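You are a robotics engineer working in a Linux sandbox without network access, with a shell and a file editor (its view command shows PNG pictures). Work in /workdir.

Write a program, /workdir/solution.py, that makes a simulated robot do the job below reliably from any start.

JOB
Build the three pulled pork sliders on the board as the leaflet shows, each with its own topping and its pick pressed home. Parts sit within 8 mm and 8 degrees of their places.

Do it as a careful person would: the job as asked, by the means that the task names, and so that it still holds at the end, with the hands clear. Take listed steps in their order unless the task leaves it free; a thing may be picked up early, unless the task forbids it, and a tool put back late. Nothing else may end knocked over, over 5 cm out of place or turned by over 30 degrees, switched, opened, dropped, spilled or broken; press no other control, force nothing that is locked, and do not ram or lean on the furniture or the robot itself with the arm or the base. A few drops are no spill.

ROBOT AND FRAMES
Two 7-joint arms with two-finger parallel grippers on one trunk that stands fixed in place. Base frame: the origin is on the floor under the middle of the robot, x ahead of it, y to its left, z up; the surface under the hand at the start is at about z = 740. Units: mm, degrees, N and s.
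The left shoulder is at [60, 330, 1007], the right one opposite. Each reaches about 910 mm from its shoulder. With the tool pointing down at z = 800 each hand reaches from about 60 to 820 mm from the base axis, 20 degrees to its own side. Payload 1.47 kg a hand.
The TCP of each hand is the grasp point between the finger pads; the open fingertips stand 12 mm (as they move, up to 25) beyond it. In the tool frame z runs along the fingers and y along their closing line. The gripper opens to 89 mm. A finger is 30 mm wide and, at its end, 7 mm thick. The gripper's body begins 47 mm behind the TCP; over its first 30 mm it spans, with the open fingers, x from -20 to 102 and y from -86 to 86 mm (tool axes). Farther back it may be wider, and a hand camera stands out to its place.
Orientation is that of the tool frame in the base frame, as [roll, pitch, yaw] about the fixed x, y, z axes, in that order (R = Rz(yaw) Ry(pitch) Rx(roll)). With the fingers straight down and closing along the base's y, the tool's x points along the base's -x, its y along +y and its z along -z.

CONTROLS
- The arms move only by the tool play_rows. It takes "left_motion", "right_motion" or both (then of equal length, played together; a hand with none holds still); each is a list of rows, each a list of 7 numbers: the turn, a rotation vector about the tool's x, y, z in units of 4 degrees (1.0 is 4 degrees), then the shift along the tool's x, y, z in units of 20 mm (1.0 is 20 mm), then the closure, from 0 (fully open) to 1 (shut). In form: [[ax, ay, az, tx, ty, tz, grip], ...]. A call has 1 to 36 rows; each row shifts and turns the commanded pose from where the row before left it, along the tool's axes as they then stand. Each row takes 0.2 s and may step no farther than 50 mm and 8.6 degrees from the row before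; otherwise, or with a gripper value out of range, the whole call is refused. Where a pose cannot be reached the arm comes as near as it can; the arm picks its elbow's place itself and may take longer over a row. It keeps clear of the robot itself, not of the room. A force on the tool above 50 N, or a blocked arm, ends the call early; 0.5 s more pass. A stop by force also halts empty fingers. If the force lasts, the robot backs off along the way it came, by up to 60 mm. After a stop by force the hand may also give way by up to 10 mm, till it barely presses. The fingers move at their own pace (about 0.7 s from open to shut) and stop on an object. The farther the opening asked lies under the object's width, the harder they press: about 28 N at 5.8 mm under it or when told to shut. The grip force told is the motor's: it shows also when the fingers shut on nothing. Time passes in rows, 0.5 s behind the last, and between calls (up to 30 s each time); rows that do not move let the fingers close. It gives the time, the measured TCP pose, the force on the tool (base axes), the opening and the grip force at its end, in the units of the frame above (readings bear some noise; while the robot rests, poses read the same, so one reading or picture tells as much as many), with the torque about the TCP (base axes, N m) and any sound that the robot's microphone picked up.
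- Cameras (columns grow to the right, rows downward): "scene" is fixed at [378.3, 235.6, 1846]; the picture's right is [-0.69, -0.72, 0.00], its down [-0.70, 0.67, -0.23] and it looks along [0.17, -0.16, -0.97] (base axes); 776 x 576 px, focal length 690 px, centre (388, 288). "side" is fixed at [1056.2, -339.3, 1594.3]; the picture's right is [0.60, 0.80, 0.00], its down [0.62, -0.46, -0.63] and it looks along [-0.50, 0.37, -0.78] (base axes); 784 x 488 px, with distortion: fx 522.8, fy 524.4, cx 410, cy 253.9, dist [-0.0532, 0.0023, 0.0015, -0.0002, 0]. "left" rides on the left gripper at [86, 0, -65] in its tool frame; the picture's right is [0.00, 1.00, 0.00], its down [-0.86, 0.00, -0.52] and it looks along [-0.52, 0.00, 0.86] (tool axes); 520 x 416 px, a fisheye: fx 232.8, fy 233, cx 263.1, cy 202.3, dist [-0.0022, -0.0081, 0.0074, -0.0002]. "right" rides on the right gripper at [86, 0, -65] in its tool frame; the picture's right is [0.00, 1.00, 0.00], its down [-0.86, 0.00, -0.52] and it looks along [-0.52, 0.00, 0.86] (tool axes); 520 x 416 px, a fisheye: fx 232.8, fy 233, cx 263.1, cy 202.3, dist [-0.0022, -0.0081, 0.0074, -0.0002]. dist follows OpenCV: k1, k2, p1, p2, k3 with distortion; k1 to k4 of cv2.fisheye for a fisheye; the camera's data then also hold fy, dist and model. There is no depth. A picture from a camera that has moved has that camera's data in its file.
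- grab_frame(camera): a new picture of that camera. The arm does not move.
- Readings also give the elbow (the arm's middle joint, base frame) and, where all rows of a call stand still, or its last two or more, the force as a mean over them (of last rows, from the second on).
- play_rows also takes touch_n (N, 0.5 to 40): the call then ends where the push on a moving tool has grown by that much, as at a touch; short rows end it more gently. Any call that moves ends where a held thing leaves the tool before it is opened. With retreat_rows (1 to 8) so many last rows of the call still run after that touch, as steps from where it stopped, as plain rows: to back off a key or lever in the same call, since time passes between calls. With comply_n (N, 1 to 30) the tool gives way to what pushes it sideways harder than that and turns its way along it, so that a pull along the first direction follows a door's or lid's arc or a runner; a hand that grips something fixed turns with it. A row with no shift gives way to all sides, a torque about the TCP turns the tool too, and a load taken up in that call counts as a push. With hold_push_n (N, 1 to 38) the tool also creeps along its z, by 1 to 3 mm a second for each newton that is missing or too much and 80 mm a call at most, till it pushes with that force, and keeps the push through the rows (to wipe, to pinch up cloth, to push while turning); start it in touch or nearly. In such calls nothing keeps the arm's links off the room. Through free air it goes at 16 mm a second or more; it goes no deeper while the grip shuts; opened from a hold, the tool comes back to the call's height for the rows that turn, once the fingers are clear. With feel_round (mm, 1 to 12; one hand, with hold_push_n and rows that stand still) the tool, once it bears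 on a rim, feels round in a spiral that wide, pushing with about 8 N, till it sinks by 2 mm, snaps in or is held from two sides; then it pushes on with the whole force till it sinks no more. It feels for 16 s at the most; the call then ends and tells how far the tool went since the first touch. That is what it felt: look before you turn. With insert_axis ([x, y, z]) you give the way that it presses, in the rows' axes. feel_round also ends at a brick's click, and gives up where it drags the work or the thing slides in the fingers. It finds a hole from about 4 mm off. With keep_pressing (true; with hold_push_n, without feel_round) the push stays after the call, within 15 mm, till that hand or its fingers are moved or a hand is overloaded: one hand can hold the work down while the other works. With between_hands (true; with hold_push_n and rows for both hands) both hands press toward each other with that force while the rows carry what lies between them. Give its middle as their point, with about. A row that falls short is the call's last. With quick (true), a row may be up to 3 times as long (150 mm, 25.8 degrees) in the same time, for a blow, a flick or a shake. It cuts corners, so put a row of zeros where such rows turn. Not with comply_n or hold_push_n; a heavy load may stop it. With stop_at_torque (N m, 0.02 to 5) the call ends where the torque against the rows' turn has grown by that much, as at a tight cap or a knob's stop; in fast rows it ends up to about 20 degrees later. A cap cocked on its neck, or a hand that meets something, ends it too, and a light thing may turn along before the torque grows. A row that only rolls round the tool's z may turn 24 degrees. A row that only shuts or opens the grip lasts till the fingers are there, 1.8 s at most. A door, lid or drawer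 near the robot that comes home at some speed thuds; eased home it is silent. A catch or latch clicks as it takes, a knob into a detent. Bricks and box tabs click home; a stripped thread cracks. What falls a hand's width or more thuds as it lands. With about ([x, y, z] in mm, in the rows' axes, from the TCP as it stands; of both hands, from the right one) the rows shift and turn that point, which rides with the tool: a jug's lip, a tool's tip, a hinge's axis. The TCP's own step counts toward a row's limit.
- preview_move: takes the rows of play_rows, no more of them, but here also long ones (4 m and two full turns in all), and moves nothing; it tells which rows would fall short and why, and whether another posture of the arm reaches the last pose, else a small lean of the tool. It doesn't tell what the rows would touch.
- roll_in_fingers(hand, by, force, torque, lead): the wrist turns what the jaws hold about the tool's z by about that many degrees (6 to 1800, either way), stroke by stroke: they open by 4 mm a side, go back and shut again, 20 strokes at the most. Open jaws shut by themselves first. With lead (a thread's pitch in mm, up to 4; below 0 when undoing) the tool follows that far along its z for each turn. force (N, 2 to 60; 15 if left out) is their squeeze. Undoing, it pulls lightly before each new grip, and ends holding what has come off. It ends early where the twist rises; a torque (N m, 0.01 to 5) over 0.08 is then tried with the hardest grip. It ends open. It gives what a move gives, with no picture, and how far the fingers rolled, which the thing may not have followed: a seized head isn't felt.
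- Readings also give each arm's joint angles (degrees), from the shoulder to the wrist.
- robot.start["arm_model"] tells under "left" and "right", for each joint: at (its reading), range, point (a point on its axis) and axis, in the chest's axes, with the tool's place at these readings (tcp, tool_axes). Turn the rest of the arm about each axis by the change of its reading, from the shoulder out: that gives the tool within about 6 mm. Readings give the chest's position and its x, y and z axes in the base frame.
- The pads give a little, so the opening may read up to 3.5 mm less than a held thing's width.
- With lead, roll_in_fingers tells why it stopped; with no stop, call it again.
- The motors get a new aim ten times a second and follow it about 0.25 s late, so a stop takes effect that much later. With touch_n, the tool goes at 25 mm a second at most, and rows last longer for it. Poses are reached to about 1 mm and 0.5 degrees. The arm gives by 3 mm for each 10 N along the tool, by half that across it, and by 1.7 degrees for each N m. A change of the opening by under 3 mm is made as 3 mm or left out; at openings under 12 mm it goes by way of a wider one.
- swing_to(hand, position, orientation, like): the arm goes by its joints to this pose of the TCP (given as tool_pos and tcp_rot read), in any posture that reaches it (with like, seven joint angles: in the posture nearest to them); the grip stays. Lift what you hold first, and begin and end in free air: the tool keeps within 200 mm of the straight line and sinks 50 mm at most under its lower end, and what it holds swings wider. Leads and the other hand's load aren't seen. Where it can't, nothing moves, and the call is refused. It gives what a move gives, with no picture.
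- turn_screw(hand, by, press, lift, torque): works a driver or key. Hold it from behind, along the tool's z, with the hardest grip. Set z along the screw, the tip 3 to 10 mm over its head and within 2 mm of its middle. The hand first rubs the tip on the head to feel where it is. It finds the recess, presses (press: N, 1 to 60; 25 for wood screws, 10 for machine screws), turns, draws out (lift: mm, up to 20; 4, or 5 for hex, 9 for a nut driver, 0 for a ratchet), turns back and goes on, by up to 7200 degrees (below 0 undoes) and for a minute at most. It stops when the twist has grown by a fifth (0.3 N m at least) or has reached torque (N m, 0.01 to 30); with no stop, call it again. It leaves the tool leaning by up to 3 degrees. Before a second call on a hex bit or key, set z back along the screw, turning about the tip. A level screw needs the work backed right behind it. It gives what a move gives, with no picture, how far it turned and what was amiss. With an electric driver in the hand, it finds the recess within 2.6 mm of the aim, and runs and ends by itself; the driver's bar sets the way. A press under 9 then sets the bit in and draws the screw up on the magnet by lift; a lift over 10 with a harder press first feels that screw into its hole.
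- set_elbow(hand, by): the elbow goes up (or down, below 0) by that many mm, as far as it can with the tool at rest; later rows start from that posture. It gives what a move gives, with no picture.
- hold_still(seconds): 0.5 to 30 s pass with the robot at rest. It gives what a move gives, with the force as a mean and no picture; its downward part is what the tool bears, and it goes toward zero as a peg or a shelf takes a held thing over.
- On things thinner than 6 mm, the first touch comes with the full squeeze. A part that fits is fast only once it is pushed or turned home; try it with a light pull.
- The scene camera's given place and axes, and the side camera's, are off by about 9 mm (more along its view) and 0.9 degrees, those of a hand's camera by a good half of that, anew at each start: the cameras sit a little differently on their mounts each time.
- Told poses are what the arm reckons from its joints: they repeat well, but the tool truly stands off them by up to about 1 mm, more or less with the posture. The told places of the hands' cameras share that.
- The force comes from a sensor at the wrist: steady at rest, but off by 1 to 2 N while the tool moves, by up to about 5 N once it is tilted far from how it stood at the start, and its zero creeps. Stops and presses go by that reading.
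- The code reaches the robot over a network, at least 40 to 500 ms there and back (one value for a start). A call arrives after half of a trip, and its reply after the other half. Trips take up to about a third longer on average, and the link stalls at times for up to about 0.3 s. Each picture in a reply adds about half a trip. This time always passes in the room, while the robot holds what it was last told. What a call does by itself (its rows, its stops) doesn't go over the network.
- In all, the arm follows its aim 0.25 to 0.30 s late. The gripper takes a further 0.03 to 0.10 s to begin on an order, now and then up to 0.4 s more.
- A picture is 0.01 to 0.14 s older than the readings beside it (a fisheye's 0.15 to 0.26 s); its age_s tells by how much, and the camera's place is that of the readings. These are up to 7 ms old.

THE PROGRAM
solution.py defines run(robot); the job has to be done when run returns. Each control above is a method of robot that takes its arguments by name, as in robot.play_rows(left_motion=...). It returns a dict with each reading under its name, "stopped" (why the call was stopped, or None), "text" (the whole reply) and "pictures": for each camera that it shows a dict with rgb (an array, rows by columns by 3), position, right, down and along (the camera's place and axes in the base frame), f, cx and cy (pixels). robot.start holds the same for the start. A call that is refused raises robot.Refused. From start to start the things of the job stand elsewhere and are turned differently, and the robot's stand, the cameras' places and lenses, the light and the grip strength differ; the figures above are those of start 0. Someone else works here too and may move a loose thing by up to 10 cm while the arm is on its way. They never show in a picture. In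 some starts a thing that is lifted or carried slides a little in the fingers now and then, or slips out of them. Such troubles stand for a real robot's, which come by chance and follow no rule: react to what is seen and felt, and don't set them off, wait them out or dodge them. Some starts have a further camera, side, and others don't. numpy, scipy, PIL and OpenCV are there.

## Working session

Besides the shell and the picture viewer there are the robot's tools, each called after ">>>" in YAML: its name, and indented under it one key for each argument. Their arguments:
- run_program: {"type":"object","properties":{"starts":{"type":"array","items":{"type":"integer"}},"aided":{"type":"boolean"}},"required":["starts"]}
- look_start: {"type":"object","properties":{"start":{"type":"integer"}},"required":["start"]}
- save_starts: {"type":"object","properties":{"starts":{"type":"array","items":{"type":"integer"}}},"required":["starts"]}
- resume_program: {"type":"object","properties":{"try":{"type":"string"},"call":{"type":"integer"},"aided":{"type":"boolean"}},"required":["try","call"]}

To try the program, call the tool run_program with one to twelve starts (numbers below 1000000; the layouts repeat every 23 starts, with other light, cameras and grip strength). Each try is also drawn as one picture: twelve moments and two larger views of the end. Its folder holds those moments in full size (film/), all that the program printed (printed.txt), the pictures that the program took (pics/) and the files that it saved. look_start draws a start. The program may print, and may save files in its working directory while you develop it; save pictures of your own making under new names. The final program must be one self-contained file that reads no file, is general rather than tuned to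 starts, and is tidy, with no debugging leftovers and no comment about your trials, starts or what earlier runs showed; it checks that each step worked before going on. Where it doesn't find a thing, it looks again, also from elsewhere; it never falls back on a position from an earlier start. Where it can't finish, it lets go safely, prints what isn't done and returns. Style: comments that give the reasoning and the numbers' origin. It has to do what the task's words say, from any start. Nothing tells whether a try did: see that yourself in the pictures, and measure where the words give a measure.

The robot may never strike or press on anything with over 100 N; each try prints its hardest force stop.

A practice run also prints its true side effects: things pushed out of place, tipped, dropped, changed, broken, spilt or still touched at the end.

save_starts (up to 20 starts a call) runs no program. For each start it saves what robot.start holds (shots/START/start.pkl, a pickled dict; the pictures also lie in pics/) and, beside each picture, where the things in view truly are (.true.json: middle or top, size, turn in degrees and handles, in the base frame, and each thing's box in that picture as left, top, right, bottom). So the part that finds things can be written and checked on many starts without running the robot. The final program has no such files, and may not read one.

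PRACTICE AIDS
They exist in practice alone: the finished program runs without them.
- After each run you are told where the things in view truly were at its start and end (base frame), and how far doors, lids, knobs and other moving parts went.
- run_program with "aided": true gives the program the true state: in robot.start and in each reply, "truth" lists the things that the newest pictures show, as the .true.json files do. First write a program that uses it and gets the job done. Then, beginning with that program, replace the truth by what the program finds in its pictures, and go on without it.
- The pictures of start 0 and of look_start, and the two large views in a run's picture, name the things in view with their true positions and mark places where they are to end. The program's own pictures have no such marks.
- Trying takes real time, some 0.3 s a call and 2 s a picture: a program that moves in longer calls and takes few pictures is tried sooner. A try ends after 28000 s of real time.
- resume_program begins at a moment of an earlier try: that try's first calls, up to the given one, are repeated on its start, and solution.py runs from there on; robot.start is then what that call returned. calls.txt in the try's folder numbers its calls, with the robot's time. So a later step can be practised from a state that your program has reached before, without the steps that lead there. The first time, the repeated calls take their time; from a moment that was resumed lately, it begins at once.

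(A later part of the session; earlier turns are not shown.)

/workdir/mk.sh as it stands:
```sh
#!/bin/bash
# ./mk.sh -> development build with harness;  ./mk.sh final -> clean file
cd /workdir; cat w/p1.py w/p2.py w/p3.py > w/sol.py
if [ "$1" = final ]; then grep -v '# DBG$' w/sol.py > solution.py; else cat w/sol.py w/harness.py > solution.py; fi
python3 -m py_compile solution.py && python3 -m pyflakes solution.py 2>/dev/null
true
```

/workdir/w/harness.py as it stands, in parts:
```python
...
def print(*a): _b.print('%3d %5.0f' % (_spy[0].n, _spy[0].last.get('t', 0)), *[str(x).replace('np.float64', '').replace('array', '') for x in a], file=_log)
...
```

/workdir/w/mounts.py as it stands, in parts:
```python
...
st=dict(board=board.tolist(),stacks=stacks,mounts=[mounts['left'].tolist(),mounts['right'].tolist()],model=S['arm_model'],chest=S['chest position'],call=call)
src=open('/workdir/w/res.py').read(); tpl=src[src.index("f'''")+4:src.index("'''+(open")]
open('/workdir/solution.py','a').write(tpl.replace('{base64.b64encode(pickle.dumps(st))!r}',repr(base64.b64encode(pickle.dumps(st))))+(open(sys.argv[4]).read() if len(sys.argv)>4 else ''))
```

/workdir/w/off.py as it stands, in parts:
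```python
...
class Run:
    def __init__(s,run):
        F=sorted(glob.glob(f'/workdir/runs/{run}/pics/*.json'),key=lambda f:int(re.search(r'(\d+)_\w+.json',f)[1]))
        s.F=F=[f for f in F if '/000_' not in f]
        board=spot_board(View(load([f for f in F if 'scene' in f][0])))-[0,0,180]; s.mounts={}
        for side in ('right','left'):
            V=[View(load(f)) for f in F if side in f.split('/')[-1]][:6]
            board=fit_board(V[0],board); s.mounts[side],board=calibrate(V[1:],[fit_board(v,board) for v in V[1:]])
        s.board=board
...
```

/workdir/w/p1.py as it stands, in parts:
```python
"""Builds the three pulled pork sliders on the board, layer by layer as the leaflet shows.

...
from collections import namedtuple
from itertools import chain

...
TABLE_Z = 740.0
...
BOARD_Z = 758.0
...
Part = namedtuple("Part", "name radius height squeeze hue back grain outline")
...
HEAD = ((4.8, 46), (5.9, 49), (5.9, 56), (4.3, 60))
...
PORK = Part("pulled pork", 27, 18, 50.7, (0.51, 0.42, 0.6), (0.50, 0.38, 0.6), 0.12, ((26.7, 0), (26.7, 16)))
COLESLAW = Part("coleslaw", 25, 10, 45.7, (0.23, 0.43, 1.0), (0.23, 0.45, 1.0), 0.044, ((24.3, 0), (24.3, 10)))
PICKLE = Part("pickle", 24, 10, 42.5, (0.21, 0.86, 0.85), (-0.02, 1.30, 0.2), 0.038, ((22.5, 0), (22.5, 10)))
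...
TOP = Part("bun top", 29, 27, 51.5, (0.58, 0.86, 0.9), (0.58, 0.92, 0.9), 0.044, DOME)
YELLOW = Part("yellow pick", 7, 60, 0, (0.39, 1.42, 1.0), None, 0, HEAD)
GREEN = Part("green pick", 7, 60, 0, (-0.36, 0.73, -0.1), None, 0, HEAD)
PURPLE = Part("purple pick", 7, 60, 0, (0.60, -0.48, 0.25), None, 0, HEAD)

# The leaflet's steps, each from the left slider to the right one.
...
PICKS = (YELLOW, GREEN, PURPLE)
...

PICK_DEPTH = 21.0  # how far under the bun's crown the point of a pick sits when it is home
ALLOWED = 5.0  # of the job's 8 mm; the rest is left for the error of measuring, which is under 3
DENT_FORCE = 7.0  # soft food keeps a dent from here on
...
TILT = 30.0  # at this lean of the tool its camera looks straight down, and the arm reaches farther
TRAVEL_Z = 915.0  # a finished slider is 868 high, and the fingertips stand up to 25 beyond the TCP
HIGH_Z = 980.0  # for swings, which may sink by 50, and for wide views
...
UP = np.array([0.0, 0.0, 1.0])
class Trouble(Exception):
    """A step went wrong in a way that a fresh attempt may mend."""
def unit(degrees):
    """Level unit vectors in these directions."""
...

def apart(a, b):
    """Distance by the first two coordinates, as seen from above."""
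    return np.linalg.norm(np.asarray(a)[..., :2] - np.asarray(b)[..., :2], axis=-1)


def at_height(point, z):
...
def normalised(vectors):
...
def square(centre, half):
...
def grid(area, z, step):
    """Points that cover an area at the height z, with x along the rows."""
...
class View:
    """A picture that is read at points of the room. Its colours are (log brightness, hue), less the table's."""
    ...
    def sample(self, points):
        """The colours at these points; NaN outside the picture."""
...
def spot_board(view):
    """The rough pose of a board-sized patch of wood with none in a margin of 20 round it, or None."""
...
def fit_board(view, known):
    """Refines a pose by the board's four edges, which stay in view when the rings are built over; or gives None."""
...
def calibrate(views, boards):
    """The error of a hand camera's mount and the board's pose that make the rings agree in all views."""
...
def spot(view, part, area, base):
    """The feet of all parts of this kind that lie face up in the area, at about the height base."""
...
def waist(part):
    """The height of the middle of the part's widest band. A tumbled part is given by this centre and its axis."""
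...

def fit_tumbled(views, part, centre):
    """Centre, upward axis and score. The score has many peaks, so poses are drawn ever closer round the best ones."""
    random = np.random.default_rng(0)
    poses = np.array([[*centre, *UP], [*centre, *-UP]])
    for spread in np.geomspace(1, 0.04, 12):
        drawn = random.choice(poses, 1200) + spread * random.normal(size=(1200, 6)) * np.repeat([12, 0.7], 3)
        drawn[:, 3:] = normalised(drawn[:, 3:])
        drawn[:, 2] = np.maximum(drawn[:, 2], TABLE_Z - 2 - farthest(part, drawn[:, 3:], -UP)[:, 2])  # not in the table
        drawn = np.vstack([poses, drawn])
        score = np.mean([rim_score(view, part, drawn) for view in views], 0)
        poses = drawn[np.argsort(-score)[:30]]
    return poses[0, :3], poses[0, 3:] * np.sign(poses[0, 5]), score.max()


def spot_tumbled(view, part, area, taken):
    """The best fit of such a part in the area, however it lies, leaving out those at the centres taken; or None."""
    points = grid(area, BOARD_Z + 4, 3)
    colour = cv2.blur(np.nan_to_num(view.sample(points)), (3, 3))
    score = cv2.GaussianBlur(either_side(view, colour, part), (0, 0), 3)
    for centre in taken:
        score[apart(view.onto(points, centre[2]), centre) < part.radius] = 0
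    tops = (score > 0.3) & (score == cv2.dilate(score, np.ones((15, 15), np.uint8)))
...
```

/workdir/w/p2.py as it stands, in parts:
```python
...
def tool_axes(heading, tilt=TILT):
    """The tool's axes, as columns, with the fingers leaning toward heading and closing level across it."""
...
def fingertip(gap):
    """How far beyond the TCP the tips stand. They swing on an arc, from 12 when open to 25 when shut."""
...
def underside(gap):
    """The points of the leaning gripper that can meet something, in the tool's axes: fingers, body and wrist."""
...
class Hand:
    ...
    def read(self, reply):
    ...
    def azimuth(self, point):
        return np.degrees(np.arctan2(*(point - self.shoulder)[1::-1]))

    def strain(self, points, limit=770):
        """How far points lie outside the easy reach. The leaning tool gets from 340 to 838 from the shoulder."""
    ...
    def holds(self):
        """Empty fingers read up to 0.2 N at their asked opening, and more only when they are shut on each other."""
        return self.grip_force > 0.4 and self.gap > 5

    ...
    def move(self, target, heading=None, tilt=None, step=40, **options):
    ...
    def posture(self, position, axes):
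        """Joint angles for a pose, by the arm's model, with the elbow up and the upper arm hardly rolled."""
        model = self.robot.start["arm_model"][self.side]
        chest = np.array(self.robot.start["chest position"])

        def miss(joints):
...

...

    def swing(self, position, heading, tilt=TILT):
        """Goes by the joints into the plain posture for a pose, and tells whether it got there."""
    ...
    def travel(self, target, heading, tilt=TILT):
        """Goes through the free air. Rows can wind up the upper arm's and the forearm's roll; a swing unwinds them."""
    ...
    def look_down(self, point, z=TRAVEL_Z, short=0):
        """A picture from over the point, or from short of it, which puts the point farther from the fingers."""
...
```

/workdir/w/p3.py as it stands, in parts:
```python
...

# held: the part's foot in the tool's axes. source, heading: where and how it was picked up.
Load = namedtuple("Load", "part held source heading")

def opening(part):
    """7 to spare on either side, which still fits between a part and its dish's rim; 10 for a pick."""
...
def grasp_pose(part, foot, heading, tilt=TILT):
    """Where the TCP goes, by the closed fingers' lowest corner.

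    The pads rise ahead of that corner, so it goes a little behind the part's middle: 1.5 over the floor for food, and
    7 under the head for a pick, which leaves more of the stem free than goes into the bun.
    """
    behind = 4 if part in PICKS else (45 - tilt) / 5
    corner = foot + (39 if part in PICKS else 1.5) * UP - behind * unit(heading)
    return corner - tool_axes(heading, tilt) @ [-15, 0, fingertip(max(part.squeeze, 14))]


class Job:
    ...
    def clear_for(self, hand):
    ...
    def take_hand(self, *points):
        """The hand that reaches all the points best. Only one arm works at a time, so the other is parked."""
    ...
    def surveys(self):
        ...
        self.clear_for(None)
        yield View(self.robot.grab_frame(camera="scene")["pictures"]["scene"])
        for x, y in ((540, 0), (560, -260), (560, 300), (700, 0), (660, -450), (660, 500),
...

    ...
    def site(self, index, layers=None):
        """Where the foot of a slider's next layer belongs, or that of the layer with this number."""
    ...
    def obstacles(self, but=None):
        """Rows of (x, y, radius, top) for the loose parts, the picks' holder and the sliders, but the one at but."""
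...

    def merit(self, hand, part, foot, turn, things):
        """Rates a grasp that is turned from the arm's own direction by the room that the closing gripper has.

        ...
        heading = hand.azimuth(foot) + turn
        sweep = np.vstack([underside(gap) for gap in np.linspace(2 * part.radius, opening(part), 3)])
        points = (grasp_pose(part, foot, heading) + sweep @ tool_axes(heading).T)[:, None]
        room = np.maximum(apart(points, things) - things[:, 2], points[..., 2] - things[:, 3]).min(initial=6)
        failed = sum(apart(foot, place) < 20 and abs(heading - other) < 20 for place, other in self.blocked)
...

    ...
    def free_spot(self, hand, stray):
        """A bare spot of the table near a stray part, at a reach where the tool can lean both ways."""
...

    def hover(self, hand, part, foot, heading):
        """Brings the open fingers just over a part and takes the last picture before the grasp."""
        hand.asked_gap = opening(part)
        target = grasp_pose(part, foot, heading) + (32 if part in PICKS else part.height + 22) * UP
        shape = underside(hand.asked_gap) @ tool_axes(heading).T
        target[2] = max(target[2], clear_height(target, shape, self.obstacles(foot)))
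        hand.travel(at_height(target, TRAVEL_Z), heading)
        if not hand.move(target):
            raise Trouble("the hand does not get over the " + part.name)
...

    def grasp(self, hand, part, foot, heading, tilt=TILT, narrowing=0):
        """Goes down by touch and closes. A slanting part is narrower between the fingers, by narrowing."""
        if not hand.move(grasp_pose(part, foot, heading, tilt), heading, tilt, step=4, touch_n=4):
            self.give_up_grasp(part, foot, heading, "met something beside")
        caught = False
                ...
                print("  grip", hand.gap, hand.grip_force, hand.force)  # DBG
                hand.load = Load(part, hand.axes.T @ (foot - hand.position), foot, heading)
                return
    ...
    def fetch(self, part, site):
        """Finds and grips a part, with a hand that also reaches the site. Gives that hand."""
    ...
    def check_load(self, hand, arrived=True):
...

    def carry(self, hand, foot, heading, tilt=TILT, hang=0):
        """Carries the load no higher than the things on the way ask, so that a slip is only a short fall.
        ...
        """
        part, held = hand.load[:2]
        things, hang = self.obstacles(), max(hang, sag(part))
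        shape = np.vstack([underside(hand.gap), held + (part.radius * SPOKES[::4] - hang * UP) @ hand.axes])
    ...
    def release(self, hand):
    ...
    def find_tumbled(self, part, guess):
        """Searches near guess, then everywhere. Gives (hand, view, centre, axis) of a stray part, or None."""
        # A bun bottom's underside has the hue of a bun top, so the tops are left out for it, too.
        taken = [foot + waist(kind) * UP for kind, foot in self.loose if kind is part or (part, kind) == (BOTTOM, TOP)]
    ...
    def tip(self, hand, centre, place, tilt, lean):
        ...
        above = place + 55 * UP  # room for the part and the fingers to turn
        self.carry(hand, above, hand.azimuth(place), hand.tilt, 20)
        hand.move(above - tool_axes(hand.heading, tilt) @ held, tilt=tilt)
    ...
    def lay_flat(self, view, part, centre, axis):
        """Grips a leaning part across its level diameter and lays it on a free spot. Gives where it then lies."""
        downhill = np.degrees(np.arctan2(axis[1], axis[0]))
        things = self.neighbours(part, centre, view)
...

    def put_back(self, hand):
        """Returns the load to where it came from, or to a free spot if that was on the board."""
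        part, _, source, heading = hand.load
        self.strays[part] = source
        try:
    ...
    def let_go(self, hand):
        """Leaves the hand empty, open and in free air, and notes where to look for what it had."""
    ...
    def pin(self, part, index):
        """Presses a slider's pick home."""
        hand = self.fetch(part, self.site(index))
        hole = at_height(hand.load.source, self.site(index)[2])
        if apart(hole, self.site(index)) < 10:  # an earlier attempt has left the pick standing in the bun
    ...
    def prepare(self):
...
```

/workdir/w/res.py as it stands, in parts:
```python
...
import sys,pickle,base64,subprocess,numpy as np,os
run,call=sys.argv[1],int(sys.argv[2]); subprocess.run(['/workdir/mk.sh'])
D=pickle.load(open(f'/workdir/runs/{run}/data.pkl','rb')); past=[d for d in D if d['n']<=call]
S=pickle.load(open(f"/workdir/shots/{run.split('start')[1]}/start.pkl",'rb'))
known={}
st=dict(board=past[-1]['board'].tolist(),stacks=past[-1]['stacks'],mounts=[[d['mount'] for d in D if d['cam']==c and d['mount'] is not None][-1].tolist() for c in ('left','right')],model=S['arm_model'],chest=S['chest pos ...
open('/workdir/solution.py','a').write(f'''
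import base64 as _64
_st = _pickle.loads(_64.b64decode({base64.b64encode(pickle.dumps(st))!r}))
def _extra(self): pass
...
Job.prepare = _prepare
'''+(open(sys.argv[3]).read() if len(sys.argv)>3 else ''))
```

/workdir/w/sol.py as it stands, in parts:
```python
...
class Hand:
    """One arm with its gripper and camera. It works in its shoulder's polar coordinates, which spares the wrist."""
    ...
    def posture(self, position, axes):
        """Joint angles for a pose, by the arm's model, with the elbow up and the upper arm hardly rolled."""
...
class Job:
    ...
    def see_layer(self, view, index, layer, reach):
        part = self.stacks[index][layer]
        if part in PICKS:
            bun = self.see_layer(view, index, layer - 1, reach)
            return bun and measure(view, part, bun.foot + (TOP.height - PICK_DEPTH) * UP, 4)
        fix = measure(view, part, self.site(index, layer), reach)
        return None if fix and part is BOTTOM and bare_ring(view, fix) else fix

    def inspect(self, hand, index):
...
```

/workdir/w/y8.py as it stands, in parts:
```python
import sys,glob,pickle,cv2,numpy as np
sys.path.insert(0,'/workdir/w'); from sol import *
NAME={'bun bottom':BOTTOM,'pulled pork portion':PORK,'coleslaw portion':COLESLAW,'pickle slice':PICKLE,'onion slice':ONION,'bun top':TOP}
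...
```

```bash
cd /workdir && cp w/p1.py w/old/p1_v3.py; cp w/p2.py w/old/p2_v3.py; cp w/p3.py w/old/p3_v3.py
cat > w/pk.py <<'E'
# usage: pk.py RUN_startN CALL|auto "stacks"|auto "python line" : resume build at the picks' phase, with injected drops
import sys,glob,json,re,cv2,numpy as np,pickle,base64,subprocess,os
sys.path.insert(0,'/workdir/w'); subprocess.run(['/workdir/mk.sh']); from sol import *
run=sys.argv[1]
def load(f):
    j=json.load(open(f)); j['rgb']=cv2.imread(f[:-4]+'png')[...,::-1]; return j
F=sorted(glob.glob(f'/workdir/runs/{run}/pics/*.json'),key=lambda f:int(re.search(r'(\d+)_\w+.json',f)[1]))
F=[f for f in F if '/000_' not in f]; cams=''.join(f.split('_')[-1][0] for f in F)
G=[int(l.split()[0]) for l in open(f'/workdir/runs/{run}/calls.txt') if 'grab_frame' in l]
call=G[-16] if sys.argv[2]=='auto' else int(sys.argv[2])
stacks=[['bun bottom','pulled pork',t,'bun top'] for t in ('coleslaw','pickle','onion')]
if sys.argv[3]!='auto':
    for i in eval(sys.argv[3]): stacks[i].append(PICKS[i].name)
cache=f'/workdir/w/cache_{run}.pkl'
if not os.path.exists(cache):
    k=cams.index('rrrrrrllllll'); board=spot_board(View(load(F[0])))-[0,0,180]; mounts={}
    for side,V in (('right',F[k:k+6]),('left',F[k+6:k+12])):
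        V=[View(load(f)) for f in V]
        board=fit_board(V[0],board); mounts[side],board=calibrate(V[1:],[fit_board(v,board) for v in V[1:]])
    pickle.dump((board,mounts),open(cache,'wb'))
board,mounts=pickle.load(open(cache,'rb'))
S=pickle.load(open(f"/workdir/shots/{run.split('start')[1]}/start.pkl",'rb'))
st=dict(board=board.tolist(),stacks=stacks,mounts=[mounts['left'].tolist(),mounts['right'].tolist()],model=S['arm_model'],chest=S['chest position'],call=call)
src=open('/workdir/w/res.py').read(); tpl=src[src.index("f'''")+4:src.index("'''+(open")]
line=sys.argv[4]
open('/workdir/solution.py','a').write(tpl.replace('{base64.b64encode(pickle.dumps(st))!r}',repr(base64.b64encode(pickle.dumps(st))))+open('/workdir/w/slip.py').read()+(open(line).read() if line.endswith('.py') else line)+'\n')
print('call',call)
E
cat > w/ex4.py <<'E'
SEED=1; KINDS=PICKS; CHANCE=1; SPAN=(0.15,1.0)
def _build(self):
    self.prepare()
    for i, part in enumerate(PICKS):
        try: self.pin(part, i)
        except Trouble as t: print(t)
        for h in self.hands: self.let_go(h)
        g = self.strays[part]; hand = self.take_hand(g); hand.look_down(g, short=20)
        t = [t for t in _spy[0].data[-1]['truth'] if t['name'] == part.name]; print(t)
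        if t:
            c = np.array(t[0]['centre']); aside = 70 * unit(hand.azimuth(c) + 90)
            for k, short in ((-1, 0), (0, 90), (1, 0), (0, 15)): hand.look_down(c + k * aside, short=short)
Job.build = _build
E
for s in 336 337 338 340 341 342 343 344 345 347; do echo -n "$s:$(wc -l < runs/087_start$s/printed.txt) "; done
```

```text
336:1 337:1 338:1 340:1 341:1 342:1 343:1 344:1 345:1 347:1 
```

>>> save_starts:
  starts: [336,337,338,340,341,342,343,344,345,347]

```text
shots/336: start.pkl, pics/000_scene.true.json, pics/000_right.true.json, pics/000_left.true.json, pics/000_side.true.json
shots/337: start.pkl, pics/000_scene.true.json, pics/000_right.true.json, pics/000_left.true.json, pics/000_side.true.json
shots/338: start.pkl, pics/000_scene.true.json, pics/000_right.true.json, pics/000_left.true.json, pics/000_side.true.json
shots/340: start.pkl, pics/000_scene.true.json, pics/000_right.true.json, pics/000_left.true.json, pics/000_side.true.json
shots/341: start.pkl, pics/000_scene.true.json, pics/000_right.true.json, pics/000_left.true.json, pics/000_side.true.json
shots/342: start.pkl, pics/000_scene.true.json, pics/000_right.true.json, pics/000_left.true.json, pics/000_side.true.json
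shots/343: start.pkl, pics/000_scene.true.json, pics/000_right.true.json, pics/000_left.true.json, pics/000_side.true.json
shots/344: start.pkl, pics/000_scene.true.json, pics/000_right.true.json, pics/000_left.true.json, pics/000_side.true.json
shots/345: start.pkl, pics/000_scene.true.json, pics/000_right.true.json, pics/000_left.true.json, pics/000_side.true.json
shots/347: start.pkl, pics/000_scene.true.json, pics/000_right.true.json, pics/000_left.true.json, pics/000_side.true.json
```

```bash
cd /workdir && python3 w/pk.py 087_start336 auto auto w/ex4.py
```

```text
  calibrated 711 [0.16, 0.45] [2.78, -1.69, -2.62, 0.18, -0.44, 0.16, 538.39, 39.37, -159.58]
  calibrated 671 [0.09, 0.25] [7.04, 4.85, 3.42, -0.35, 0.26, 0.2, 539.46, 40.26, -159.77]
call 232
```

>>> resume_program:
  try: "087_start336"
  call: 232
  aided: true

```text
start 336: the program ran to its end; ended at 537 s after 79 calls; force stops 0; side effects: none; picture: runs/090_start336/film.png
truly, at the start (base frame, mm): slider board middle [539.0, 40.0, 749.0], turned 20.0 degrees; bun bottom middle [663.0, 427.0, 752.0], turned -110.0 degrees; pulled pork portion middle [681.0, -236.0, 753.0], turned -79.0 degrees; coleslaw portion middle [520.0, -246.0, 749.0], turned -101.0 degrees; bun top middle [751.0, 395.0, 757.0], turned -110.0 degrees; bun bottom middle [634.0, 347.0, 752.0], turned -110.0 degrees; pulled pork portion middle [696.0, -320.0, 753.0], turned -79.0 degrees; pickle slice middle [506.0, -323.0, 749.0], turned -101.0 degrees; bun top middle [722.0, 315.0, 757.0], turned -110.0 degrees; bun bottom middle [605.0, 268.0, 752.0], turned -110.0 degrees; pulled pork portion middle [712.0, -404.0, 753.0], turned -79.0 degrees; onion slice middle [535.0, -169.0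, 749.0], turned -101.0 degrees; bun top middle [694.0, 236.0, 757.0], turned -110.0 degrees; yellow pick middle [754.0, 54.0, 777.0], turned -85.0 degrees; green pick middle [758.0, 9.0, 777.0], turned -85.0 degrees; purple pick middle [750.0, 98.0, 777.0], turned -85.0 degrees
truly, at the end (base frame, mm): slider board middle [539.0, 40.0, 749.0], turned 20.0 degrees; bun bottom middle [456.0, 9.0, 766.0], turned -157.0 degrees; pulled pork portion middle [621.0, 71.0, 783.0], turned -52.0 degrees; coleslaw portion middle [622.0, 71.0, 797.0], turned -76.0 degrees; bun top middle [455.0, 10.0, 815.0], turned -153.0 degrees; bun bottom middle [539.0, 41.0, 766.0], turned -143.0 degrees; pulled pork portion middle [539.0, 40.0, 783.0], turned -41.0 degrees; pickle slice middle [538.0, 40.0, 797.0], turned -64.0 degrees; bun top middle [539.0, 40.0, 815.0], turned -140.0 degrees; bun bottom middle [622.0, 72.0, 766.0], turned -127.0 degrees; pulled pork portion middle [457.0, 8.0, 783.0], turned -34.0 degrees; onion slice middle [457.0, 10.0, 797.0], turned -78.0 degrees; bun top middle [622.0, 71.0, 815.0], turned -126.0 degrees; yellow pick middle [708.0, 64.0, 754.0], turned -118.0 degrees; green pick middle [708.0, -2.0, 745.0], turned -115.0 degrees; purple pick middle [526.0, -91.0, 749.0], turned 7.0 degrees
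```

```bash
cd /workdir && cut -c1-250 runs/090_start336/log.txt | grep -v "found\|grip"; ls runs/090_start336/pics/*.png | xargs -n1 basename | tr '\n' ' '
```

```text
241   437 INJECT yellow pick 2 10
243   440   short [104.6 -22.7 -34. ] 112.27934845921999 [ 32.6  31.4 -10.2 102.3  -2.   17.2  13.9]
246   444 the yellow pick slipped out of the fingers
251   450    ~ AT yellow pick [708.0, 64.0, 754.0] tilt 63 pic 3
251   450 [{'name': 'yellow pick', 'centre': [708.0, 64.0, 754.0], 'size': [14.0, 14.0, 60.0], 'yaw': -118.0, 'tilt': 63, 'foot_top_z': [732.0, 777.0]}]
267   472 INJECT green pick 2 14
269   476   short [177.9 -41.2 -57.2] 191.3564699775596 [28.2 35.3 -1.8 99.7  2.8 15.3 -2. ]
272   480 the green pick slipped out of the fingers
277   486    ~ AT green pick [708.0, -2.0, 745.0] tilt 85 pic 10
277   486 [{'name': 'green pick', 'centre': [708.0, -2.0, 745.0], 'size': [14.0, 14.0, 60.0], 'yaw': -115.0, 'tilt': 85, 'foot_top_z': [734.0, 756.0]}]
293   509 INJECT purple pick 11 18
295   514   short [83.3 -1.7 -3. ] 83.41435329626442 [ 33.8   3.7  -0.2 136.7   0.8   9.4  -0.4]
298   518 the purple pick slipped out of the fingers
302   522    ~ AT purple pick [526.0, -91.0, 749.0] tilt 95 pic 17
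302   522 [{'name': 'purple pick', 'centre': [526.0, -91.0, 749.0], 'size': [14.0, 14.0, 60.0], 'yaw': 7.0, 'tilt': 95, 'foot_top_z': [737.0, 762.0]}]
310   532 The three sliders are built.
311   537 mounts [[7.04, 4.85, 3.42, -0.35, 0.26, 0.2], [2.78, -1.69, -2.62, 0.18, -0.44, 0.16]]
272_left.png 273_scene.png 275_left.png 278_left.png 292_left.png 294_left.png 296_left.png 298_left.png 300_left.png 302_left.png 306_left.png 319_left.png 321_left.png 324_left.png 326_left.png 328_left.png 330_left.png 333_left.png 346_left.png 348_left.png 350_left.png 352_left.png 354_left.png 
```

```bash
cd /workdir && python3 w/pics.py 090_start336 296 302 324 330 350 354
```

```text
(no output)
```

View /workdir/w/a.png

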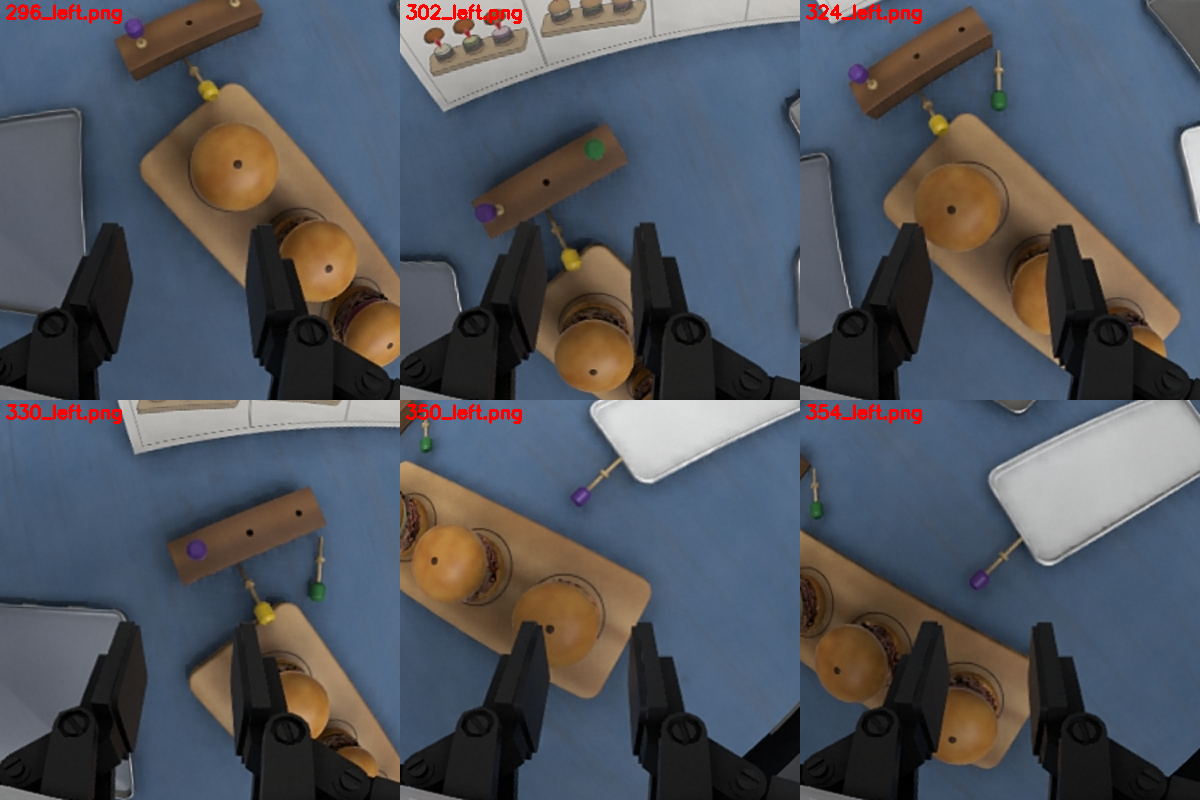

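```bash
cd /workdir && python3 - <<'E'
import re
p=open('w/p1.py').read()
p=p.replace('''YELLOW = Part("yellow pick", 7, 60, 0, (0.39, 1.42, 1.0), None, 0, HEAD)
GREEN = Part("green pick", 7, 60, 0, (-0.36, 0.73, -0.1), None, 0, HEAD)
PURPLE = Part("purple pick", 7, 60, 0, (0.60, -0.48, 0.25), None, 0, HEAD)
''','''YELLOW = Part("yellow pick", 7, 60, 0, (0.39, 1.42, 1.0), (0.39, 1.42, 1.0), 0, HEAD)
GREEN = Part("green pick", 7, 60, 0, (-0.36, 0.73, -0.1), (-0.36, 0.73, -0.1), 0, HEAD)
PURPLE = Part("purple pick", 7, 60, 0, (0.60, -0.48, 0.25), (0.60, -0.48, 0.25), 0, HEAD)
''')
p=p.replace('''def fit_tumbled(views, part, centre):''','''def fit_stem(views, head):
    """A pick's axis, from its point to its head, and the share of the stem that is seen along it.

    The stem is a line that is lighter or warmer, by 0.15 or more, than what lies 3 to either side of it.
    """
    azimuth, rise = np.meshgrid(np.arange(0, 360, 1.5), np.radians(np.arange(-45, 90, 2)))
    axes = (unit(azimuth) * np.cos(rise)[..., None] + np.multiply.outer(np.sin(rise), UP)).reshape(-1, 1, 3)
    points = head - np.arange(10, 51, 4)[:, None] * axes
    seen = []
    for view in views:
        side = 3 * normalised(np.cross(axes, points - view.position))
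        ridge = view.sample(points) - np.maximum(view.sample(points - side), view.sample(points + side))
        seen.append(np.tanh(np.nan_to_num(ridge.max(-1)).clip(0) / 0.15).mean(1))
    share = np.mean(seen, 0)
    return axes[share.argmax(), 0], share.max()


def fit_tumbled(views, part, centre):''')
p=p.replace('''    return poses[0, :3], poses[0, 3:] * np.sign(poses[0, 5]), score.max()
''','''    if part in PICKS:
        axis, share = fit_stem(views, poses[0, :3])
        print("  stem", score.max().round(2), share.round(2))  # DBG
        return poses[0, :3], axis, np.sqrt(score.max() * share)
    return poses[0, :3], poses[0, 3:] * np.sign(poses[0, 5]), score.max()
''')
p=p.replace('''    points = grid(area, BOARD_Z + 4, 3)
    colour = cv2.blur(''','''    points = grid(area, BOARD_Z + 4, 1.2 if part in PICKS else 3)
    colour = cv2.blur(''')
open('w/p1.py','w').write(p)
E
./mk.sh; cat > w/z1.py <<'E'
import sys,pickle,cv2,time,numpy as np
sys.path.insert(0,'/workdir/w'); from sol import *
np.set_printoptions(precision=2,suppress=True,linewidth=200)
D=pickle.load(open(f'/workdir/runs/{sys.argv[1]}/data.pkl','rb'))
def V(d):
    p=dict(d['pic']); p['rgb']=cv2.imdecode(p['rgb'],1); return View(p,np.zeros(6) if d['mount'] is None else d['mount'])
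for part,i in zip(PICKS,map(int,sys.argv[2:])):
    t=[t for t in D[i]['truth'] if t['name']==part.name][0]; v=V(D[i]); t0=time.time()
    f=spot_tumbled(v,part,square(v.position,220),[]); print(part.name,f,time.time()-t0)
    c,a,s=fit_tumbled([V(d) for d in D[i+1:i+5]],part,f[0])
    print('   fit',c,a,s,'middle',c-22.5*a,'tilt',np.degrees(np.arccos(a[2])),'true',t['centre'],t['tilt'])
    v=V(D[i+4]); st=c-np.arange(12,50,4)[:,None]*a; print('   stem colour',np.median(v.sample(st),0))
E
python3 w/z1.py 090_start336 3 10 17
```

```text
  stem 0.84 0.9
yellow pick (array([686.19,  62.59, 778.21]), array([-0.85, -0.11,  0.52]), np.float64(0.868240065091993)) 1.545658826828003
  stem 0.8 0.86
   fit [688.36  62.67 764.19] [-0.89 -0.09  0.45] 0.8296051604369279 middle [708.3   64.77 753.98] tilt 63.0 true [708.0, 64.0, 754.0] 63
   stem colour [-0.51  0.35  0.42]
  stem 0.75 0.93
green pick (array([687.11,   9.54, 766.93]), array([-0.64,  0.3 , -0.71]), np.float64(0.8329139321484818)) 0.8946175575256348
  stem 0.72 0.91
   fit [688.99   8.54 748.9 ] [-0.88  0.45  0.12] 0.8086079010378651 middle [708.89  -1.59 746.16] tilt 83.0 true [708.0, -2.0, 745.0] 85
   stem colour [0.08 0.32 0.4 ]
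  stem 0.78 0.95
purple pick (array([519.99, -56.9 , 776.56]), array([-0.08,  0.98,  0.19]), np.float64(0.8595367543659937)) 1.167407751083374
  stem 0.73 0.92
   fit [524.5  -68.93 748.6 ] [-0.05  1.   -0.05] 0.8213163721801211 middle [525.68 -91.37 749.77] tilt 93.0 true [526.0, -91.0, 749.0] 95
   stem colour [0.18 0.32 0.4 ]
```

```bash
cd /workdir && python3 - <<'E'
def sub(s,a,b):
    assert s.count(a)==1,(s.count(a),a); return s.replace(a,b)
p=open('w/p1.py').read()
p=sub(p,'from itertools import chain','from itertools import chain, product')
p=sub(p,'np.sqrt(score.max() * share)','score.max() * np.sqrt(share)')
p=sub(p,'''def apart(a, b):''','''def bearing(vector):
    return np.degrees(np.arctan2(vector[1], vector[0]))


def apart(a, b):''')
p=sub(p,'''PICK_DEPTH = 21.0  # how far under the bun's crown the point of a pick sits when it is home
''','''PICK_DEPTH = 21.0  # from a pick's point to its collar, which sits on the bun's crown when it is home
PICK_GRIP = 39.0  # from a pick's point to where the fingers end on it: 7 under the head, well clear of the bun
''')
open('w/p1.py','w').write(p)

p=open('w/p2.py').read()
p=sub(p,'return np.degrees(np.arctan2(*(point - self.shoulder)[1::-1]))','return bearing(point - self.shoulder)')
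p=sub(p,'self.gap > 5','self.gap > 2')
open('w/p2.py','w').write(p)

p=open('w/p3.py').read()
p=sub(p,'''# held: the part's foot in the tool's axes. source, heading: where and how it was picked up.
Load = namedtuple("Load", "part held source heading")''','''# held: the part's foot in the tool's axes. source, heading: where and how it was picked up. tilt: the tool's, to carry.
Load = namedtuple("Load", "part held source heading tilt")''')
p=sub(p,'''    """Where the TCP goes, by the closed fingers' lowest corner.

    The pads rise ahead of that corner, so it goes a little behind the part's middle: 1.5 over the floor for food, and
    7 under the head for a pick, which leaves more of the stem free than goes into the bun.
    """
    behind = 4 if part in PICKS else (45 - tilt) / 5
    corner = foot + (39 if part in PICKS else 1.5) * UP - behind * unit(heading)
    return corner - tool_axes(heading, tilt) @ [-15, 0, fingertip(max(part.squeeze, 14))]
''','''    """Where the TCP goes, by the closed fingers' lowest corner, which stays 1.5 over the floor for food.

    The pads rise ahead of that corner, so it goes a little behind the part's middle; the reverse under a backward tilt.
    """
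    sense = -1 if tilt < 0 else 1
    behind = 4 if part in PICKS else (45 - tilt) / 5
    corner = foot + (PICK_GRIP if part in PICKS else 1.5) * UP - sense * behind * unit(heading)
    return corner - tool_axes(heading, tilt) @ [-15 * sense, 0, fingertip(max(part.squeeze, 14))]
''')
p=sub(p,'def merit(self, hand, part, foot, turn, things):','def merit(self, hand, part, foot, turn, things, tilt=TILT):')
p=sub(p,'''        sweep = np.vstack([underside(gap) for gap in np.linspace(2 * part.radius, opening(part), 3)])
        points = (grasp_pose(part, foot, heading) + sweep @ tool_axes(heading).T)[:, None]
''','''        axes = tool_axes(heading, hand.load.tilt if hand.load else tilt)
        position = foot - axes @ hand.load.held if hand.load else grasp_pose(part, foot, heading, tilt)
        sweep = np.vstack([underside(gap) for gap in np.linspace(2 * part.radius, opening(part), 3)])
        points = (position + sweep @ axes.T)[:, None]
''')
p=sub(p,'def hover(self, hand, part, foot, heading):','def hover(self, hand, part, foot, heading, tilt=TILT):')
p=sub(p,'''        target = grasp_pose(part, foot, heading) + (32 if part in PICKS else part.height + 22) * UP
        shape = underside(hand.asked_gap) @ tool_axes(heading).T
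''','''        target = grasp_pose(part, foot, heading, tilt) + (32 if part in PICKS else part.height + 22) * UP
        shape = underside(hand.asked_gap) @ tool_axes(heading, tilt).T
''')
p=sub(p,'hand.travel(at_height(target, TRAVEL_Z), heading)\n        if not hand.move(target):','hand.travel(at_height(target, TRAVEL_Z), heading, tilt)\n        if not hand.move(target):')
p=sub(p,'''    def grasp(self, hand, part, foot, heading, tilt=TILT, narrowing=0):
        """Goes down by touch and closes. A slanting part is narrower between the fingers, by narrowing."""
        if not hand.move(grasp_pose(part, foot, heading, tilt), heading, tilt, step=4, touch_n=4):
''','''    def grasp(self, hand, part, foot, heading, tilt=TILT, narrowing=0, slack=0):
        """Goes down by touch, which may come early by slack, and closes. A slanting part is narrower, by narrowing."""
        target = grasp_pose(part, foot, heading, tilt)
        if not (hand.move(target, heading, tilt, step=4, touch_n=4) or np.linalg.norm(hand.position - target) < slack):
''')
p=sub(p,'foot - hand.position), foot, heading)','foot - hand.position), foot, heading, tilt)')
p=sub(p,'def carry(self, hand, foot, heading, tilt=TILT, hang=0):','def carry(self, hand, foot, heading, hang=0):')
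p=sub(p,'        part, held = hand.load[:2]\n','        part, held, _, _, tilt = hand.load\n')
p=sub(p,'self.carry(hand, above, hand.azimuth(place), hand.tilt, 20)','self.carry(hand, above, hand.azimuth(place), hang=20)')
p=sub(p,'downhill = np.degrees(np.arctan2(axis[1], axis[0]))','downhill = bearing(axis)')
p=sub(p,'part, _, source, heading = hand.load\n','part, _, source, heading, _ = hand.load\n')
p=sub(p,'''    def put_back(self, hand):''','''    def lay_out(self, part, head, axis):
        """Moves a fallen pick to a free spot, with its point toward the shoulder. Gives the hand and that spot."""
        things, options = self.obstacles(), []
        # It is gripped across the head, or across the collar where the head lies too near something.
        for hand, along, tilt, skew in product(self.hands, (0, waist(part) - PICK_DEPTH), (TILT, 0), (0, -20, 20)):
            foot = head - along * axis - (PICK_GRIP + part.radius) * UP  # so that the fingers reach what it lies on
            turn = (bearing(axis) + skew - hand.azimuth(foot) + 90) % 180 - 90
            reach = 700 + 100 * tilt / TILT * np.cos(np.radians(turn))  # only a lean away from the shoulder adds any
            awkward = along / 15 + abs(skew) / 10 + hand.strain(foot, reach) / 5
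            options.append((self.merit(hand, part, foot, turn, things, tilt) - awkward,
                            hand, foot, hand.azimuth(foot) + turn, tilt))
        hand, foot, heading, tilt = max(options, key=lambda option: option[0])[1:]
        print("  laying out", hand.side, foot, "turn %.0f skew %.0f tilt %d merit %.1f" % (heading - hand.azimuth(foot), (heading - bearing(axis) + 90) % 180 - 90, tilt, max(o[0] for o in options)))  # DBG
        self.clear_for(hand)
        place = self.free_spot(hand, foot)
        self.hover(hand, part, foot, heading, tilt)
        self.grasp(hand, part, foot, heading, tilt, slack=6)
        ends = (head - np.outer([0, waist(part)], axis) - hand.position) @ hand.axes
        self.check_load(hand, hand.move(at_height(hand.position, HIGH_Z), step=20))
        # Pointing straight down, the tool can roll by nearly half a turn.
        heading = hand.azimuth(place) + 165 * (axis @ unit(heading) < 0)
        ends = ends @ tool_axes(heading, 0).T
        target = at_height(place - ends[0], TABLE_Z + max(part.radius - ends[0, 2], -ends[1, 2], fingertip(0) + 1))
        self.check_load(hand, hand.swing(at_height(target, HIGH_Z), heading, 0) and hand.move(target + 20 * UP))
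        hand.move(target, step=2, touch_n=3)
        self.release(hand)
        hand.move(at_height(hand.position, HIGH_Z))
        hand.swing(hand.position, hand.azimuth(place))
        return hand, place

    def raise_pick(self, part):
        """Gets a fallen pick upright into a hand. Gives that hand, or None if the pick is not seen lying anywhere.

        Laid out on the table, it is gripped at a tilt of -30, so that it hangs straight down at one of nearly 60.
        """
        hand = place = None
        for _ in range(4):
            found = self.find_tumbled(part, self.strays[part])
            if found is None or found[3][2] > np.cos(np.radians(15)):
                return None
            head, axis = found[2:]
            if hand and apart(head, place) < 40 and axis @ unit(hand.azimuth(head)) > np.cos(np.radians(35)):
                break
            hand, place = self.lay_out(part, head, axis)
            self.strays[part] = place
        else:
            raise Trouble("the %s does not stay as it is laid out" % part.name)
        heading, foot = bearing(axis), at_height(head, TABLE_Z + 1.5 - PICK_GRIP)
        self.clear_for(hand)
        self.hover(hand, part, foot, heading, -30)
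        self.grasp(hand, part, foot, heading, -30, slack=2)
        point = at_height(head - waist(part) * unit(heading), TABLE_Z + 2)
        hand.load = Load(part, (point - hand.position) @ hand.axes, point, heading, 55)  # on its head, it slanted by 5
        del self.strays[part]
        hand.move(hand.position + 70 * UP, step=20)
        self.check_load(hand, hand.move(at_height(hand.position, TRAVEL_Z), tilt=hand.load.tilt))
        return hand

    def put_back(self, hand):''')
p=sub(p,'''        """Presses a slider's pick home."""
        hand = self.fetch(part, self.site(index))
''','''        """Presses a slider's pick home."""
        hand = part in self.strays and self.raise_pick(part) or self.fetch(part, self.site(index))
''')
open('w/p3.py','w').write(p)
E
python3 w/pk.py 087_start336 auto auto "SEED=1; KINDS=PICKS; CHANCE=1; SPAN=(0.15,1.0)"
```

```text
call 232
```

>>> resume_program:
  try: "087_start336"
  call: 232
  aided: true

```text
start 336: the program ran to its end; ended at 701 s after 143 calls; force stops 0; side effects: none; picture: runs/091_start336/film.png
truly, at the start (base frame, mm): slider board middle [539.0, 40.0, 749.0], turned 20.0 degrees; bun bottom middle [663.0, 427.0, 752.0], turned -110.0 degrees; pulled pork portion middle [681.0, -236.0, 753.0], turned -79.0 degrees; coleslaw portion middle [520.0, -246.0, 749.0], turned -101.0 degrees; bun top middle [751.0, 395.0, 757.0], turned -110.0 degrees; bun bottom middle [634.0, 347.0, 752.0], turned -110.0 degrees; pulled pork portion middle [696.0, -320.0, 753.0], turned -79.0 degrees; pickle slice middle [506.0, -323.0, 749.0], turned -101.0 degrees; bun top middle [722.0, 315.0, 757.0], turned -110.0 degrees; bun bottom middle [605.0, 268.0, 752.0], turned -110.0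 degrees; pulled pork portion middle [712.0, -404.0, 753.0], turned -79.0 degrees; onion slice middle [535.0, -169.0, 749.0], turned -101.0 degrees; bun top middle [694.0, 236.0, 757.0], turned -110.0 degrees; yellow pick middle [754.0, 54.0, 777.0], turned -85.0 degrees; green pick middle [758.0, 9.0, 777.0], turned -85.0 degrees; purple pick middle [750.0, 98.0, 777.0], turned -85.0 degrees
truly, at the end (base frame, mm): slider board middle [539.0, 40.0, 749.0], turned 20.0 degrees; bun bottom middle [456.0, 9.0, 766.0], turned -157.0 degrees; pulled pork portion middle [621.0, 71.0, 783.0], turned -52.0 degrees; coleslaw portion middle [622.0, 71.0, 797.0], turned -76.0 degrees; bun top middle [455.0, 10.0, 815.0], turned -153.0 degrees; bun bottom middle [539.0, 41.0, 766.0], turned -143.0 degrees; pulled pork portion middle [539.0, 40.0, 783.0], turned -41.0 degrees; pickle slice middle [538.0, 40.0, 797.0], turned -64.0 degrees; bun top middle [539.0, 40.0, 815.0], turned -140.0 degrees; bun bottom middle [622.0, 72.0, 766.0], turned -127.0 degrees; pulled pork portion middle [457.0, 8.0, 783.0], turned -34.0 degrees; onion slice middle [457.0, 10.0, 797.0], turned -78.0 degrees; bun top middle [622.0, 71.0, 815.0], turned -126.0 degrees; yellow pick middle [709.0, 80.0, 745.0], turned 50.0 degrees; green pick middle [758.0, 9.0, 777.0], turned -85.0 degrees; purple pick middle [750.0, 98.0, 777.0], turned -85.0 degrees
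```

```bash
cd /workdir && cat > lg.sh <<'E'
#!/bin/bash
# newest run's log, shortened
d=${1:-$(ls -d /workdir/runs/*start* | tail -1)}; echo $d; grep -v "found\|step \|mounts\|below\|calibrated" $d/log.txt | cut -c1-170; cat $d/printed.txt | tail -8 | cut -c1-200
E
chmod +x lg.sh; ./lg.sh
```

```text
/workdir/runs/091_start336
240   436   grip 13.7 27.5 [-0.2 -0.4  0.2]
241   438 INJECT yellow pick 2 10
243   442   short [103.9 -22.6 -30.6] 110.67266468424529 [ 32.9  30.8 -10.5 102.8  -2.   17.4  13.6]
246   446 Setback: the yellow pick slipped out of the fingers.
251   452    ~ AT yellow pick [694.0, 72.0, 756.0] tilt 60 pic 3
251   452   stem 0.81 0.94
259   463   stem 0.77 0.83
259   463   tumbled [676.3  81.5 770. ] lean 57 towards 153 score 0.70
259   463   laying out left [676.3  81.5 724. ] turn -5 skew 0 tilt 0 merit 5.8
266   485   grip 13.7 28.4 [-0.2  0.3  0.2]
268   488 Setback: the yellow pick did not get to its place.
277   503   stem 0.82 0.9
285   513   stem 0.79 0.87
285   513   tumbled [676.6  80.8 768.6] lean 59 towards 153 score 0.73
285   513   laying out left [676.6  80.8 722.6] turn -5 skew 0 tilt 0 merit -6.2
292   536   grip 13.7 27.9 [-0.2 -0.3 -0.1]
294   539 Setback: the yellow pick did not get to its place.
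303   554    ~ AT yellow pick [709.0, 80.0, 745.0] tilt 85 pic 17
303   554   stem 0.87 0.95
311   564   stem 0.81 0.86
311   564   tumbled [693.3  95.3 747.4] lean 85 towards 136 score 0.75
311   564   laying out left [693.3  95.3 701.4] turn -3 skew 20 tilt 0 merit -16.0
317   583    >> stopped in row 17 (left hand): the force on the tool changed by as much as  (33.6, 0.1, [703.7, 90.6, 782.2])
317   583 Setback: the fingers met something beside the yellow pick.
321   588   stem 0.88 0.95
329   598   stem 0.82 0.89
329   598   tumbled [693.3  95.3 746.8] lean 85 towards 136 score 0.78
329   598   laying out left [693.3  95.3 700.8] turn -3 skew 20 tilt 0 merit -27.9
335   616    >> stopped in row 18 (left hand): the force on the tool changed by as much as  (33.6, 0.0, [703.9, 91.0, 781.7])
335   616 Setback: the fingers met something beside the yellow pick.
339   620   stem 0.87 0.96
347   631   stem 0.82 0.85
347   631   tumbled [693.2  95.2 748.8] lean 83 towards 136 score 0.76
347   631   laying out right [693.2  95.2 702.8] turn 83 skew -20 tilt 30 merit -30.4
351   648    >> right hand out of reach, approached as far as the arm can: row 15 (row 15: 
351   648   short [ -8.2 -44.7   6.9] 45.9567755666581 [ 22.4  68.3  -4.6  23.5  34.4  86.9 -88.3]
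352   650    >> right hand out of reach, approached as far as the arm can: row 1 (row 1: th
352   650   short [ -1.7  -0.3 -47.8] 47.83116139087568 [ 22.4  67.2  -4.6  23.8  34.3  87.4 -88. ]
353   651    >> right hand out of reach, approached as far as the arm can: row 1 (row 1: th
353   651   short [ -1.   -1.8 -37.1] 37.15709891797262 [ 21.9  68.6  -4.1  19.5  33.9  89.7 -86.1]
354   652    >> right hand out of reach, approached as far as the arm can: row 1 (row 1: th
354   652   short [ -0.9   0.2 -33. ] 33.012876275780634 [ 21.7  65.7  -1.6  24.2  31.6  87.9 -86.6]
355   652 Setback: the right hand cannot rise.
358   662   stem 0.87 0.95
366   672   stem 0.81 0.87
366   672   tumbled [693.4  95.1 747.7] lean 81 towards 138 score 0.75
366   672   laying out right [693.4  95.1 701.7] turn 84 skew -20 tilt 30 merit -31.5
370   690    >> right hand out of reach, approached as far as the arm can: row 15 (row 15: 
370   690   short [ -7.  -50.1   7.5] 51.11465578729905 [ 23.6  70.6 -17.1  19.6  46.5  90.2 -89.7]
371   692    >> right hand out of reach, approached as far as the arm can: row 1 (row 1: th
371   692   short [ -2.6  -0.3 -47.7] 47.771748973635084 [ 21.   71.   -1.1  16.9  31.4  90.2 -86.6]
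372   694    >> right hand out of reach, approached as far as the arm can: row 1 (row 1: th
372   694   short [ -1.1  -1.1 -36.4] 36.43322659331724 [ 21.   67.   -0.6  22.3  30.6  88.8 -86.9]
373   695    >> right hand out of reach, approached as far as the arm can: row 1 (row 1: th
373   695   short [ -1.   -0.4 -33.8] 33.81715540964374 [ 21.   66.   -0.1  23.7  30.2  88.5 -87. ]
374   695 Setback: the right hand cannot rise.
374   695 Stopped: the right hand cannot rise. Not done: the yellow pick of slider 1, the green pick of slider 2, the purple pick of slider 3.
```

```bash
cd /workdir && ./mk.sh && python3 - <<'E'
import sys,pickle,numpy as np
sys.path.insert(0,'w'); from sol import *
np.set_printoptions(precision=1,suppress=True,linewidth=200)
S=pickle.load(open('shots/336/start.pkl','rb')); m=S['arm_model']['left']
P=np.array(m['point']); A=np.array(m['axis']); print(P,A,m['tcp'],m['at'])
print(np.linalg.norm(np.diff(np.vstack([P,m['tcp']]),axis=0),axis=1))
class R: start=S
h=Hand(R,'left')
import sol
def res(pos,axes):
    out={}
    ls=sol.least_squares
    def spy(*a,**k): r=ls(*a,**k); out['r']=r; return r
    sol.least_squares=spy; h.posture(pos,axes); sol.least_squares=ls
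    return np.linalg.norm(out['r'].fun[:6])
for z in (770,915,980):
  for tilt,turn in ((0,0),(0,90),(30,0),(30,45),(30,90),(-30,0),(55,0)):
    ok=[r for r in range(250,950,10) if res(h.shoulder+[r,0,z],tool_axes(turn,tilt))<1]
    print(z,tilt,turn,(ok[0],ok[-1]) if ok else None,end=' | ')
  print()
E
```

```text
[[ 60.  330.    0. ]
 [ 60.  330.    0. ]
 [  1.5 378.  283.1]
 [ 47.5 356.4 296.2]
 [362.9 203.1 314.1]
 [362.9 203.1 314.1]
 [430.9 168.9 217.1]] [[ 0.   0.  -1. ]
 [ 0.6  0.8  0. ]
 [ 0.2 -0.2 -1. ]
 [ 0.4  0.9 -0.1]
 [-0.9  0.4  0.2]
 [ 0.4  0.9 -0. ]
 [-0.   0.   1. ]] [430.9, 168.9, 67.3] [39.34, -14.97, -13.7, 114.39, -3.54, 80.15, -153.29]
[  0.  293.   52.5 351.1   0.  123.3 149.8]
770 0 0 (250, 720) | 770 0 90 (250, 720) | 770 30 0 (250, 830) | 770 30 45 (250, 800) | 770 30 90 (250, 710) | 770 -30 0 (250, 590) | 770 55 0 (280, 870) | 
915 0 0 (250, 700) | 915 0 90 (250, 700) | 915 30 0 (250, 830) | 915 30 45 (250, 790) | 915 30 90 (250, 700) | 915 -30 0 (250, 570) | 915 55 0 (250, 890) | 
980 0 0 (250, 680) | 980 0 90 (250, 680) | 980 30 0 (250, 820) | 980 30 45 (250, 780) | 980 30 90 (250, 680) | 980 -30 0 (250, 550) | 980 55 0 (330, 890) | 
```

```bash
cd /workdir && grep "refused" runs/091_start336/log.txt | cut -c1-260
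```

```text
268   488    !! refused swing_to it found no way there; nothing moved
294   539    !! refused swing_to it found no way there; nothing moved
355   652    !! refused swing_to it found no way there; nothing moved
374   695    !! refused swing_to it found no way there; nothing moved
```

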